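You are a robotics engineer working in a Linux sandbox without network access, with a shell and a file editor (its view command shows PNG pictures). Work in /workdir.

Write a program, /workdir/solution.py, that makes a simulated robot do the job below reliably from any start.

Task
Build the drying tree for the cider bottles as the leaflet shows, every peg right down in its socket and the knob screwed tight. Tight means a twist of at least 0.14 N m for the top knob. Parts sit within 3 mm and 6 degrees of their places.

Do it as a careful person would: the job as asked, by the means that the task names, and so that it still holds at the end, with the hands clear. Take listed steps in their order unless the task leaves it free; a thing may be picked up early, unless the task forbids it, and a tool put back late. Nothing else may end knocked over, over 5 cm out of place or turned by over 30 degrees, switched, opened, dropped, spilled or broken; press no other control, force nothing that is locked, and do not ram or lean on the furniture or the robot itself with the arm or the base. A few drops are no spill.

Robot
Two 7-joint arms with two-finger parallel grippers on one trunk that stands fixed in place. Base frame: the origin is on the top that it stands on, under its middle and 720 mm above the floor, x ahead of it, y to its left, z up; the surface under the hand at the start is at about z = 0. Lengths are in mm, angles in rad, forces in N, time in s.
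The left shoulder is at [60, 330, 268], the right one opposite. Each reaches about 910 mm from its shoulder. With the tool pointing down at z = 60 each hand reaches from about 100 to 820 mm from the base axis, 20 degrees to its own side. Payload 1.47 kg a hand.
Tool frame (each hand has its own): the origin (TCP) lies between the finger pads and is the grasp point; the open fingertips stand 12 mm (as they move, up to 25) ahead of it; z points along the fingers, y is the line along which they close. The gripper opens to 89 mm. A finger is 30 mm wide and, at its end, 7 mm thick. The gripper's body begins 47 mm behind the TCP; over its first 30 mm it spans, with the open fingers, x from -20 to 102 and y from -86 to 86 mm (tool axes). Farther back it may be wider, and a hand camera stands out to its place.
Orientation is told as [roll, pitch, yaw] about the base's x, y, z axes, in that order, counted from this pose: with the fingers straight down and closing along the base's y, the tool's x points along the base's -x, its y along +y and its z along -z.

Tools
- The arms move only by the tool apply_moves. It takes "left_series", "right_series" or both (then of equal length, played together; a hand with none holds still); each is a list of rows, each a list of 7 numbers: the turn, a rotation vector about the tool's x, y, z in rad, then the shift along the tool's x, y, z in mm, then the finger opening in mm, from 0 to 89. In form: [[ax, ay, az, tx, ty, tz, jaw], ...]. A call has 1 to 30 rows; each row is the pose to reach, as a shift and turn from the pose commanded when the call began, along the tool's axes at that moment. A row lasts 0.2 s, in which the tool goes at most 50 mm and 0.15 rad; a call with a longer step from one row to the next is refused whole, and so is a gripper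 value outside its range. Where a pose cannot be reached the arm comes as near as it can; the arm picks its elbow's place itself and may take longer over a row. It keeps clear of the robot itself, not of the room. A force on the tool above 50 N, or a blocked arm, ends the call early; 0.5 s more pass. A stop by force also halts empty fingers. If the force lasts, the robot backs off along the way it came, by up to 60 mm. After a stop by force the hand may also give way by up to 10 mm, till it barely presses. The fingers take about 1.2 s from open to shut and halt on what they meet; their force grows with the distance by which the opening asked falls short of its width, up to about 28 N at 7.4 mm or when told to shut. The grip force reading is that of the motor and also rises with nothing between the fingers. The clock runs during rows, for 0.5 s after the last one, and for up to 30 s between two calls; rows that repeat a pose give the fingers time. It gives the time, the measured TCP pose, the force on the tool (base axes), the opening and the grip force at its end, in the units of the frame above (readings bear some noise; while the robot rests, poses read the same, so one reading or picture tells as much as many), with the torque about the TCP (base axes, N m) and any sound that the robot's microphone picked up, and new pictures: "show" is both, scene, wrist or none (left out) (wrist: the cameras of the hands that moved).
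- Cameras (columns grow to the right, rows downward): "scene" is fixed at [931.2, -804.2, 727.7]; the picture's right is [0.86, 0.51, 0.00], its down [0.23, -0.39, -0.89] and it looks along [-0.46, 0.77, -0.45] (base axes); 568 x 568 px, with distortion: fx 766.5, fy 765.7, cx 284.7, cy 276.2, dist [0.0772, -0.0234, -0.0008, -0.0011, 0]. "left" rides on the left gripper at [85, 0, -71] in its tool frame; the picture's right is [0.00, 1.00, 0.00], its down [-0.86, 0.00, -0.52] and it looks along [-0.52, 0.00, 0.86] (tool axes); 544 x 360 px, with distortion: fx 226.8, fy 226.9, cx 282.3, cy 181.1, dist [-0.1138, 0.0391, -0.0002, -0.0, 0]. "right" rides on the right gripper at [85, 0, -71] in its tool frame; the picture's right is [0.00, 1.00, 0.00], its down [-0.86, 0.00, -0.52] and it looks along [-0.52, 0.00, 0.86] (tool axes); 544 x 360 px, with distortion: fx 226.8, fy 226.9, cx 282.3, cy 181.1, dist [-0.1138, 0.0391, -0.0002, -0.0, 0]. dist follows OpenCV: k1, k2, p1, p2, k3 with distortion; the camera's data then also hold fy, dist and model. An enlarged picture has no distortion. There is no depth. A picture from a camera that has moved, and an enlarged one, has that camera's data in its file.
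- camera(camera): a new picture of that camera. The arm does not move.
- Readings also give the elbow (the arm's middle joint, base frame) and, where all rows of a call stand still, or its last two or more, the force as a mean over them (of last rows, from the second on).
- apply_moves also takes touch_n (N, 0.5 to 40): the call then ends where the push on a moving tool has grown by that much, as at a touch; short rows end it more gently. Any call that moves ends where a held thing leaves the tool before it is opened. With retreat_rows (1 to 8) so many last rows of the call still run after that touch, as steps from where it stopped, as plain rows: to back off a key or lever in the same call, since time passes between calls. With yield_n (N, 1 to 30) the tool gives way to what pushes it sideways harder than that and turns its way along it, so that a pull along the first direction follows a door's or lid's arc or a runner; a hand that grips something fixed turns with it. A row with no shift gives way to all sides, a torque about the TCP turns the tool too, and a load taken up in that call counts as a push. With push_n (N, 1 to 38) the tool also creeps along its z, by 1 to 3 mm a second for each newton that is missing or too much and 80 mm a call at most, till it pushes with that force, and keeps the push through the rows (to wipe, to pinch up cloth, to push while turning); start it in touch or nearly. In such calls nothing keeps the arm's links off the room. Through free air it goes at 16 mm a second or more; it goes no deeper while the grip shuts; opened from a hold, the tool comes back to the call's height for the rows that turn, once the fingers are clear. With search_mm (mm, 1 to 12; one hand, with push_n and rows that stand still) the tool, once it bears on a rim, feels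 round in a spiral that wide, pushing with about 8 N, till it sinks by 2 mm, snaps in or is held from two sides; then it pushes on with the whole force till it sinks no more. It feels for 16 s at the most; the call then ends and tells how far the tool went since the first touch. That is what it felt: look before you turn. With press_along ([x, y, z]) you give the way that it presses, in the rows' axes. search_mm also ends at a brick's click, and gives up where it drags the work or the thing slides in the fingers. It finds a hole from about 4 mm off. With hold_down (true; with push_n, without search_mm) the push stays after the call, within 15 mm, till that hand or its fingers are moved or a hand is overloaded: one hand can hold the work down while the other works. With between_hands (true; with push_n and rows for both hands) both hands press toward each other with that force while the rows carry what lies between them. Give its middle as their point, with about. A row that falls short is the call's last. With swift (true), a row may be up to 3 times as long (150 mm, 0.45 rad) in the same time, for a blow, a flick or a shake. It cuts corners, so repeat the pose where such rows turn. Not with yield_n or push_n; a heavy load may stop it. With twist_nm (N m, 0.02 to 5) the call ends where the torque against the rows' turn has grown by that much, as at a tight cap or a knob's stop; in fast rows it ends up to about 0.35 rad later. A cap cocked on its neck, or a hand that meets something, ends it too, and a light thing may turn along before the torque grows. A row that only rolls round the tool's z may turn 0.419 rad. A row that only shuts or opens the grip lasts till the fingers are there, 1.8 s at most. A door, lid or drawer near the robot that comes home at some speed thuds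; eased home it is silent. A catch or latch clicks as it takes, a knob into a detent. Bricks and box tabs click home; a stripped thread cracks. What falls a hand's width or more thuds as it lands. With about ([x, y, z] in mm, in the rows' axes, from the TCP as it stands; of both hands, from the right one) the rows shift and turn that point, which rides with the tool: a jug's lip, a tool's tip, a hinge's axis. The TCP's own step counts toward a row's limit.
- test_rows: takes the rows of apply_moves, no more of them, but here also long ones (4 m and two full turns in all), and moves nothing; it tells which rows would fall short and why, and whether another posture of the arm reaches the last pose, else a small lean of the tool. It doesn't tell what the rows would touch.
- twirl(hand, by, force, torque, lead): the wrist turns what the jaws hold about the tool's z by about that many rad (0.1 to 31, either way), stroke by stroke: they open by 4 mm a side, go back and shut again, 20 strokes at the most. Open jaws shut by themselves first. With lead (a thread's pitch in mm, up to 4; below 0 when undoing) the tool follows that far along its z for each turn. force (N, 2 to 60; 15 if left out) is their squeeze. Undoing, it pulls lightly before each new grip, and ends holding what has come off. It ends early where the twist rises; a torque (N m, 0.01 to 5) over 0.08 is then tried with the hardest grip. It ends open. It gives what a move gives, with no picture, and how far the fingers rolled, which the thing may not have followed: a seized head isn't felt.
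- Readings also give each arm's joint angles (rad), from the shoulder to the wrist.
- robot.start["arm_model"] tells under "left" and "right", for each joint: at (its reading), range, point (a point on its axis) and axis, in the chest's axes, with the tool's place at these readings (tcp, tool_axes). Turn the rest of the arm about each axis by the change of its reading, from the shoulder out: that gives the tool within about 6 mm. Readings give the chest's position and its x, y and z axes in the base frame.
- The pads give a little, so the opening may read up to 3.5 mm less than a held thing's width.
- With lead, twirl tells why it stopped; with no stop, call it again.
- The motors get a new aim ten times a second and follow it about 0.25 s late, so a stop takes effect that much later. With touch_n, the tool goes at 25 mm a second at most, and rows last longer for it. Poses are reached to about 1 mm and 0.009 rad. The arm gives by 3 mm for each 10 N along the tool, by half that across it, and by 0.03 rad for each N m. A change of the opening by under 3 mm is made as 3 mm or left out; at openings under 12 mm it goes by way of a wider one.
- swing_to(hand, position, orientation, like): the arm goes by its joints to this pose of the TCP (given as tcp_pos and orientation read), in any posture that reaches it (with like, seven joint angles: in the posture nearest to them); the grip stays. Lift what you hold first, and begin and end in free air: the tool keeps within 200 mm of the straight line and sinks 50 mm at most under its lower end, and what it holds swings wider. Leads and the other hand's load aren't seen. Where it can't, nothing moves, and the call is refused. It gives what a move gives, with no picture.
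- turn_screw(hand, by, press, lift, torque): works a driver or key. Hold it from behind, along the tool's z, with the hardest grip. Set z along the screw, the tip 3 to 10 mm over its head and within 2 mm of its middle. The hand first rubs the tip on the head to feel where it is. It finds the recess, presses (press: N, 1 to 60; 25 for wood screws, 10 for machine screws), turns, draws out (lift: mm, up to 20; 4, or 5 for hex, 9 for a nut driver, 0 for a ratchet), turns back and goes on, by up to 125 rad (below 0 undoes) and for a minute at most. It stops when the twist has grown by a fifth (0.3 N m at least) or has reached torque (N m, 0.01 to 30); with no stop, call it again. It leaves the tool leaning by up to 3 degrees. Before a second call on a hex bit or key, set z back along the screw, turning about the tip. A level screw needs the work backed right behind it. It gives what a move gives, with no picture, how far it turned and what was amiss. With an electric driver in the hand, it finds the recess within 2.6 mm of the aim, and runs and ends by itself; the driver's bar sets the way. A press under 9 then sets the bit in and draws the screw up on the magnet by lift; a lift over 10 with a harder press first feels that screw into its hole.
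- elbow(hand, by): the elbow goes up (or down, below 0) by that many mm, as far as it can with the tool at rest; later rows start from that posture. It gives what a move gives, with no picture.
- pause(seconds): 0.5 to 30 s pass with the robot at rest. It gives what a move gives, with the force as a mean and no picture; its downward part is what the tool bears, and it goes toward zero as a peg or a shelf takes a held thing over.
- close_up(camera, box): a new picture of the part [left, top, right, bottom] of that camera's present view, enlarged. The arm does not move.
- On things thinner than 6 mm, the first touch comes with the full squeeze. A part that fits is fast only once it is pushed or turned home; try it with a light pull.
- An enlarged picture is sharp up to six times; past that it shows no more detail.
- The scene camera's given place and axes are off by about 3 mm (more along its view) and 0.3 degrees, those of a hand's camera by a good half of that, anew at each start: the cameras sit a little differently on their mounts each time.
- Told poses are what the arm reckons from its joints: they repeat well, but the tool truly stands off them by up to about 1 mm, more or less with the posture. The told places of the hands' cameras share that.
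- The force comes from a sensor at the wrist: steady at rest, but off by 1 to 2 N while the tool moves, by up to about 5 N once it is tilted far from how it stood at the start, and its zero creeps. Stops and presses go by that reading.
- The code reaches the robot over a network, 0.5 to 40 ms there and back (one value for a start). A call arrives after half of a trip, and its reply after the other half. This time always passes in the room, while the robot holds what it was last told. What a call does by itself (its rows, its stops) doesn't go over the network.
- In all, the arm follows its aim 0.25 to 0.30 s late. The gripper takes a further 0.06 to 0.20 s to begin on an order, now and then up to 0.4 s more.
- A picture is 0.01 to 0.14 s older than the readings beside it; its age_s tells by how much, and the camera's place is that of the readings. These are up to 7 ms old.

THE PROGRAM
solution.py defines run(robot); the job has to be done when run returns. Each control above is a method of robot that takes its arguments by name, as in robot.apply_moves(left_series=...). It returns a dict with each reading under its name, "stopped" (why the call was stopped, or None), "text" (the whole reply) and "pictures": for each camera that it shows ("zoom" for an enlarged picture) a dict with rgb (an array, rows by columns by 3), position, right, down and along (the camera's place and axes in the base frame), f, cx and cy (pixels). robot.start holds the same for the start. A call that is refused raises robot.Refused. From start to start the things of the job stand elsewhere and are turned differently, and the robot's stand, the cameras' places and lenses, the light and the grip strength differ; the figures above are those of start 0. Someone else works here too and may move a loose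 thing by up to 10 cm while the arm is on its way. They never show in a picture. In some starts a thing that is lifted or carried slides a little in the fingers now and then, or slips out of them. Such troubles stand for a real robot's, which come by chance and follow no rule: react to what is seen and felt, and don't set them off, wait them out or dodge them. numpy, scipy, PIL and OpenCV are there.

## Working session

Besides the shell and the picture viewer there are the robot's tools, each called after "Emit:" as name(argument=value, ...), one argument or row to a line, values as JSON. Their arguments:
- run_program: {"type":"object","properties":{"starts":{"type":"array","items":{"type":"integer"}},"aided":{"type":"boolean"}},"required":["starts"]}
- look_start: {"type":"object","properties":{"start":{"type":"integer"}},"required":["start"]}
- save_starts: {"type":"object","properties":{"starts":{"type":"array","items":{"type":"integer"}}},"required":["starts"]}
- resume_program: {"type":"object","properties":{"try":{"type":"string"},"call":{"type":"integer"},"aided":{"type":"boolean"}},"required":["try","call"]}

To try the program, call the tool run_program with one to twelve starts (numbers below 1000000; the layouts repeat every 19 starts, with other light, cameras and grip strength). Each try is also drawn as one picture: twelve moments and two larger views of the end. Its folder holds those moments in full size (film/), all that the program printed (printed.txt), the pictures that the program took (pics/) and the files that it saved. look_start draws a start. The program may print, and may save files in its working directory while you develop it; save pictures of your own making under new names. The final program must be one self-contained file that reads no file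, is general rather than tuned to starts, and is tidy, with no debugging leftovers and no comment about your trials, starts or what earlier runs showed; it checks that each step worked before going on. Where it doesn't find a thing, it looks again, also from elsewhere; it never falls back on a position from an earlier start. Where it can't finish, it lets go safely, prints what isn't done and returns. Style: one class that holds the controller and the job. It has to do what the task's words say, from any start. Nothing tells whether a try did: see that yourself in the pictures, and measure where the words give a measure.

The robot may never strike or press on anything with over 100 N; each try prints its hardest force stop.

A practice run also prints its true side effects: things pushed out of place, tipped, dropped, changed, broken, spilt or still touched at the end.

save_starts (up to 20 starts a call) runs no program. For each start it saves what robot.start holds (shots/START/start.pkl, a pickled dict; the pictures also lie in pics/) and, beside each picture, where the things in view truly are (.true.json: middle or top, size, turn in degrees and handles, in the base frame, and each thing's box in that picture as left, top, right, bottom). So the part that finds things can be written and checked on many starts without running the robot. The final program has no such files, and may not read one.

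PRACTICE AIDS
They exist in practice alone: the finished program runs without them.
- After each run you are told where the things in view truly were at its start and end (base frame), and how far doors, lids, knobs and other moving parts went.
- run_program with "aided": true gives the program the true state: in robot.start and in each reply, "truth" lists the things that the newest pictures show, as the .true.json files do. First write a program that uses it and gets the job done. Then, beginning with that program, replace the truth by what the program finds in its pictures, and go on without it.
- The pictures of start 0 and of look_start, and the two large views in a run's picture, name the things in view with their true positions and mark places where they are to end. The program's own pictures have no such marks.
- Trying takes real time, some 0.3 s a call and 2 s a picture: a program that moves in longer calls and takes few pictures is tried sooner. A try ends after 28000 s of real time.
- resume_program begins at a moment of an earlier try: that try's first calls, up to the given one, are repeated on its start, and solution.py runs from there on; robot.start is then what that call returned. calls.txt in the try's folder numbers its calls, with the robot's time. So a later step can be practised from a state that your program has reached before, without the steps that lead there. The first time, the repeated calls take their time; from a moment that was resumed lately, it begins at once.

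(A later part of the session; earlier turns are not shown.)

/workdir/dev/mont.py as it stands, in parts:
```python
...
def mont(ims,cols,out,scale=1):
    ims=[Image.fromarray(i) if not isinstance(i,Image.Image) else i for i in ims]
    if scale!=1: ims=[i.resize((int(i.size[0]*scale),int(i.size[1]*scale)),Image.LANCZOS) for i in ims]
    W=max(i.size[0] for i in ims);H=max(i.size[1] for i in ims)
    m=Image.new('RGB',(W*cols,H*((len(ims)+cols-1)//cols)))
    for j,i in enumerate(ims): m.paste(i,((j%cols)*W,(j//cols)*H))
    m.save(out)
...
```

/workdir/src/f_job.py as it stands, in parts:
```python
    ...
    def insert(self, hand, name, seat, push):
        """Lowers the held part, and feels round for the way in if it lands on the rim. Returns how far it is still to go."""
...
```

View /workdir/tmp/m.png

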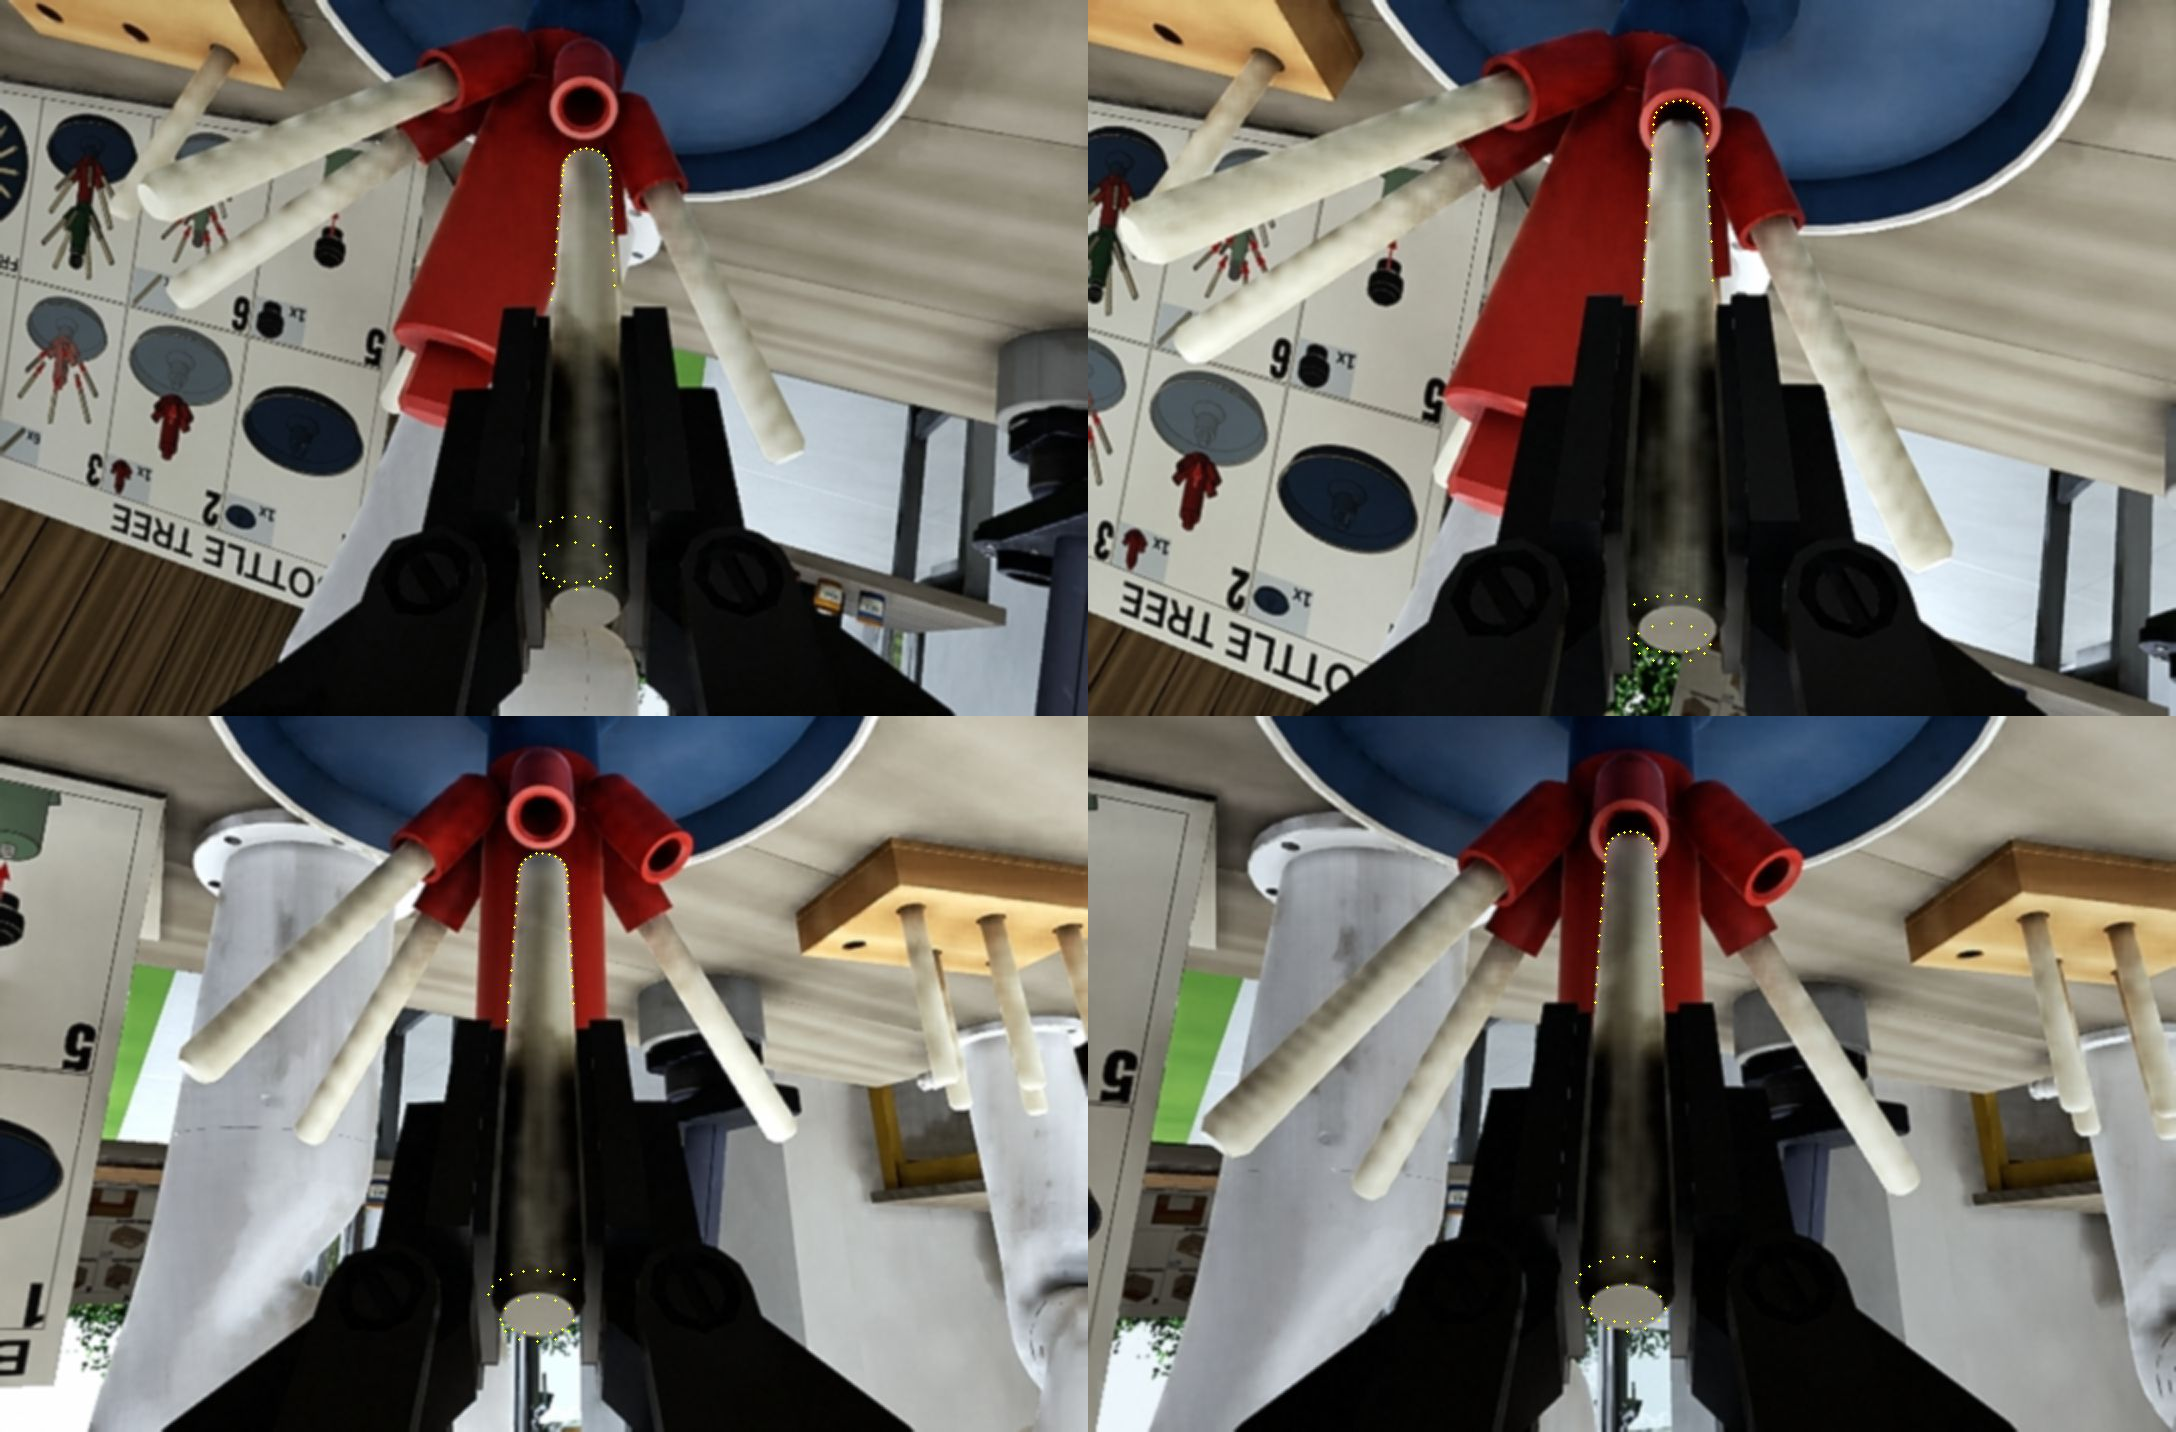

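```bash
cd /workdir && python -c "
from PIL import Image
import numpy as np
ims=[]
for f,b in (('v199_peg2',(460,530,620,650)),('v228_peg8',(500,500,660,640)),('v199_peg2',(480,100,640,220))):
    im=Image.open('runs/013_start13/'+f+'.jpg').crop(b); a=(np.asarray(im)/255.)**0.5*255; ims.append(Image.fromarray(a.astype('uint8')).resize((480,int(480*im.size[1]/im.size[0])),Image.BICUBIC))
import sys; sys.path.insert(0,'dev'); from mont import mont; mont(ims,3,'tmp/m.png')"
```

```text
(no output)
```

View /workdir/tmp/m.png

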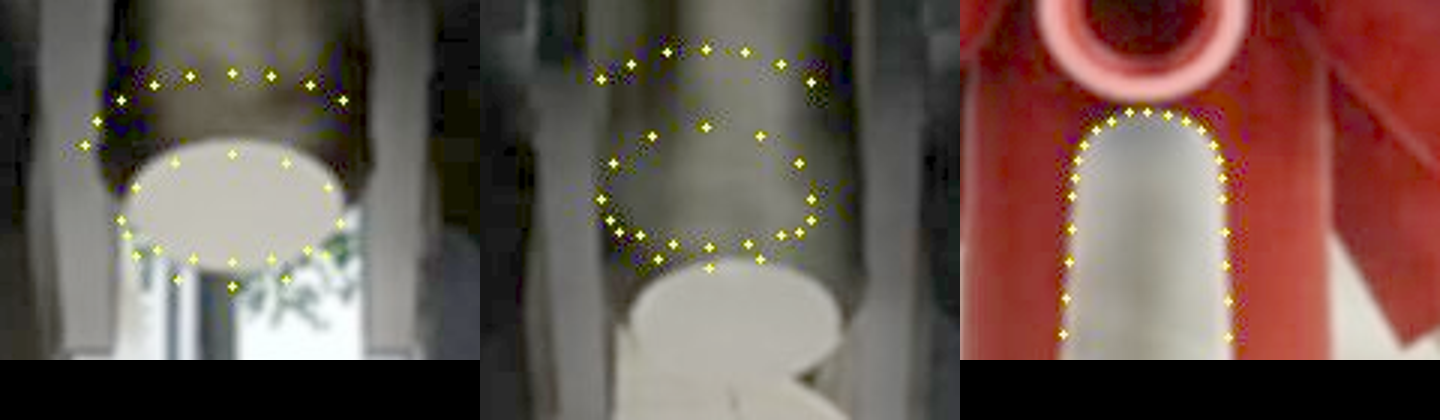

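```bash
cd /workdir && python -c "
from PIL import Image
import numpy as np
ims=[]
for f,b in (('v199_peg2',(160,290,280,390)),('v230_peg8',(20,170,140,270)),('v230_peg8',(780,490,900,590))):
    im=Image.open('runs/013_start13/'+f+'.jpg').crop(b); ims.append(im.resize((480,400),Image.BICUBIC))
import sys; sys.path.insert(0,'dev'); from mont import mont; mont(ims,3,'tmp/m.png')"
```

```text
(no output)
```

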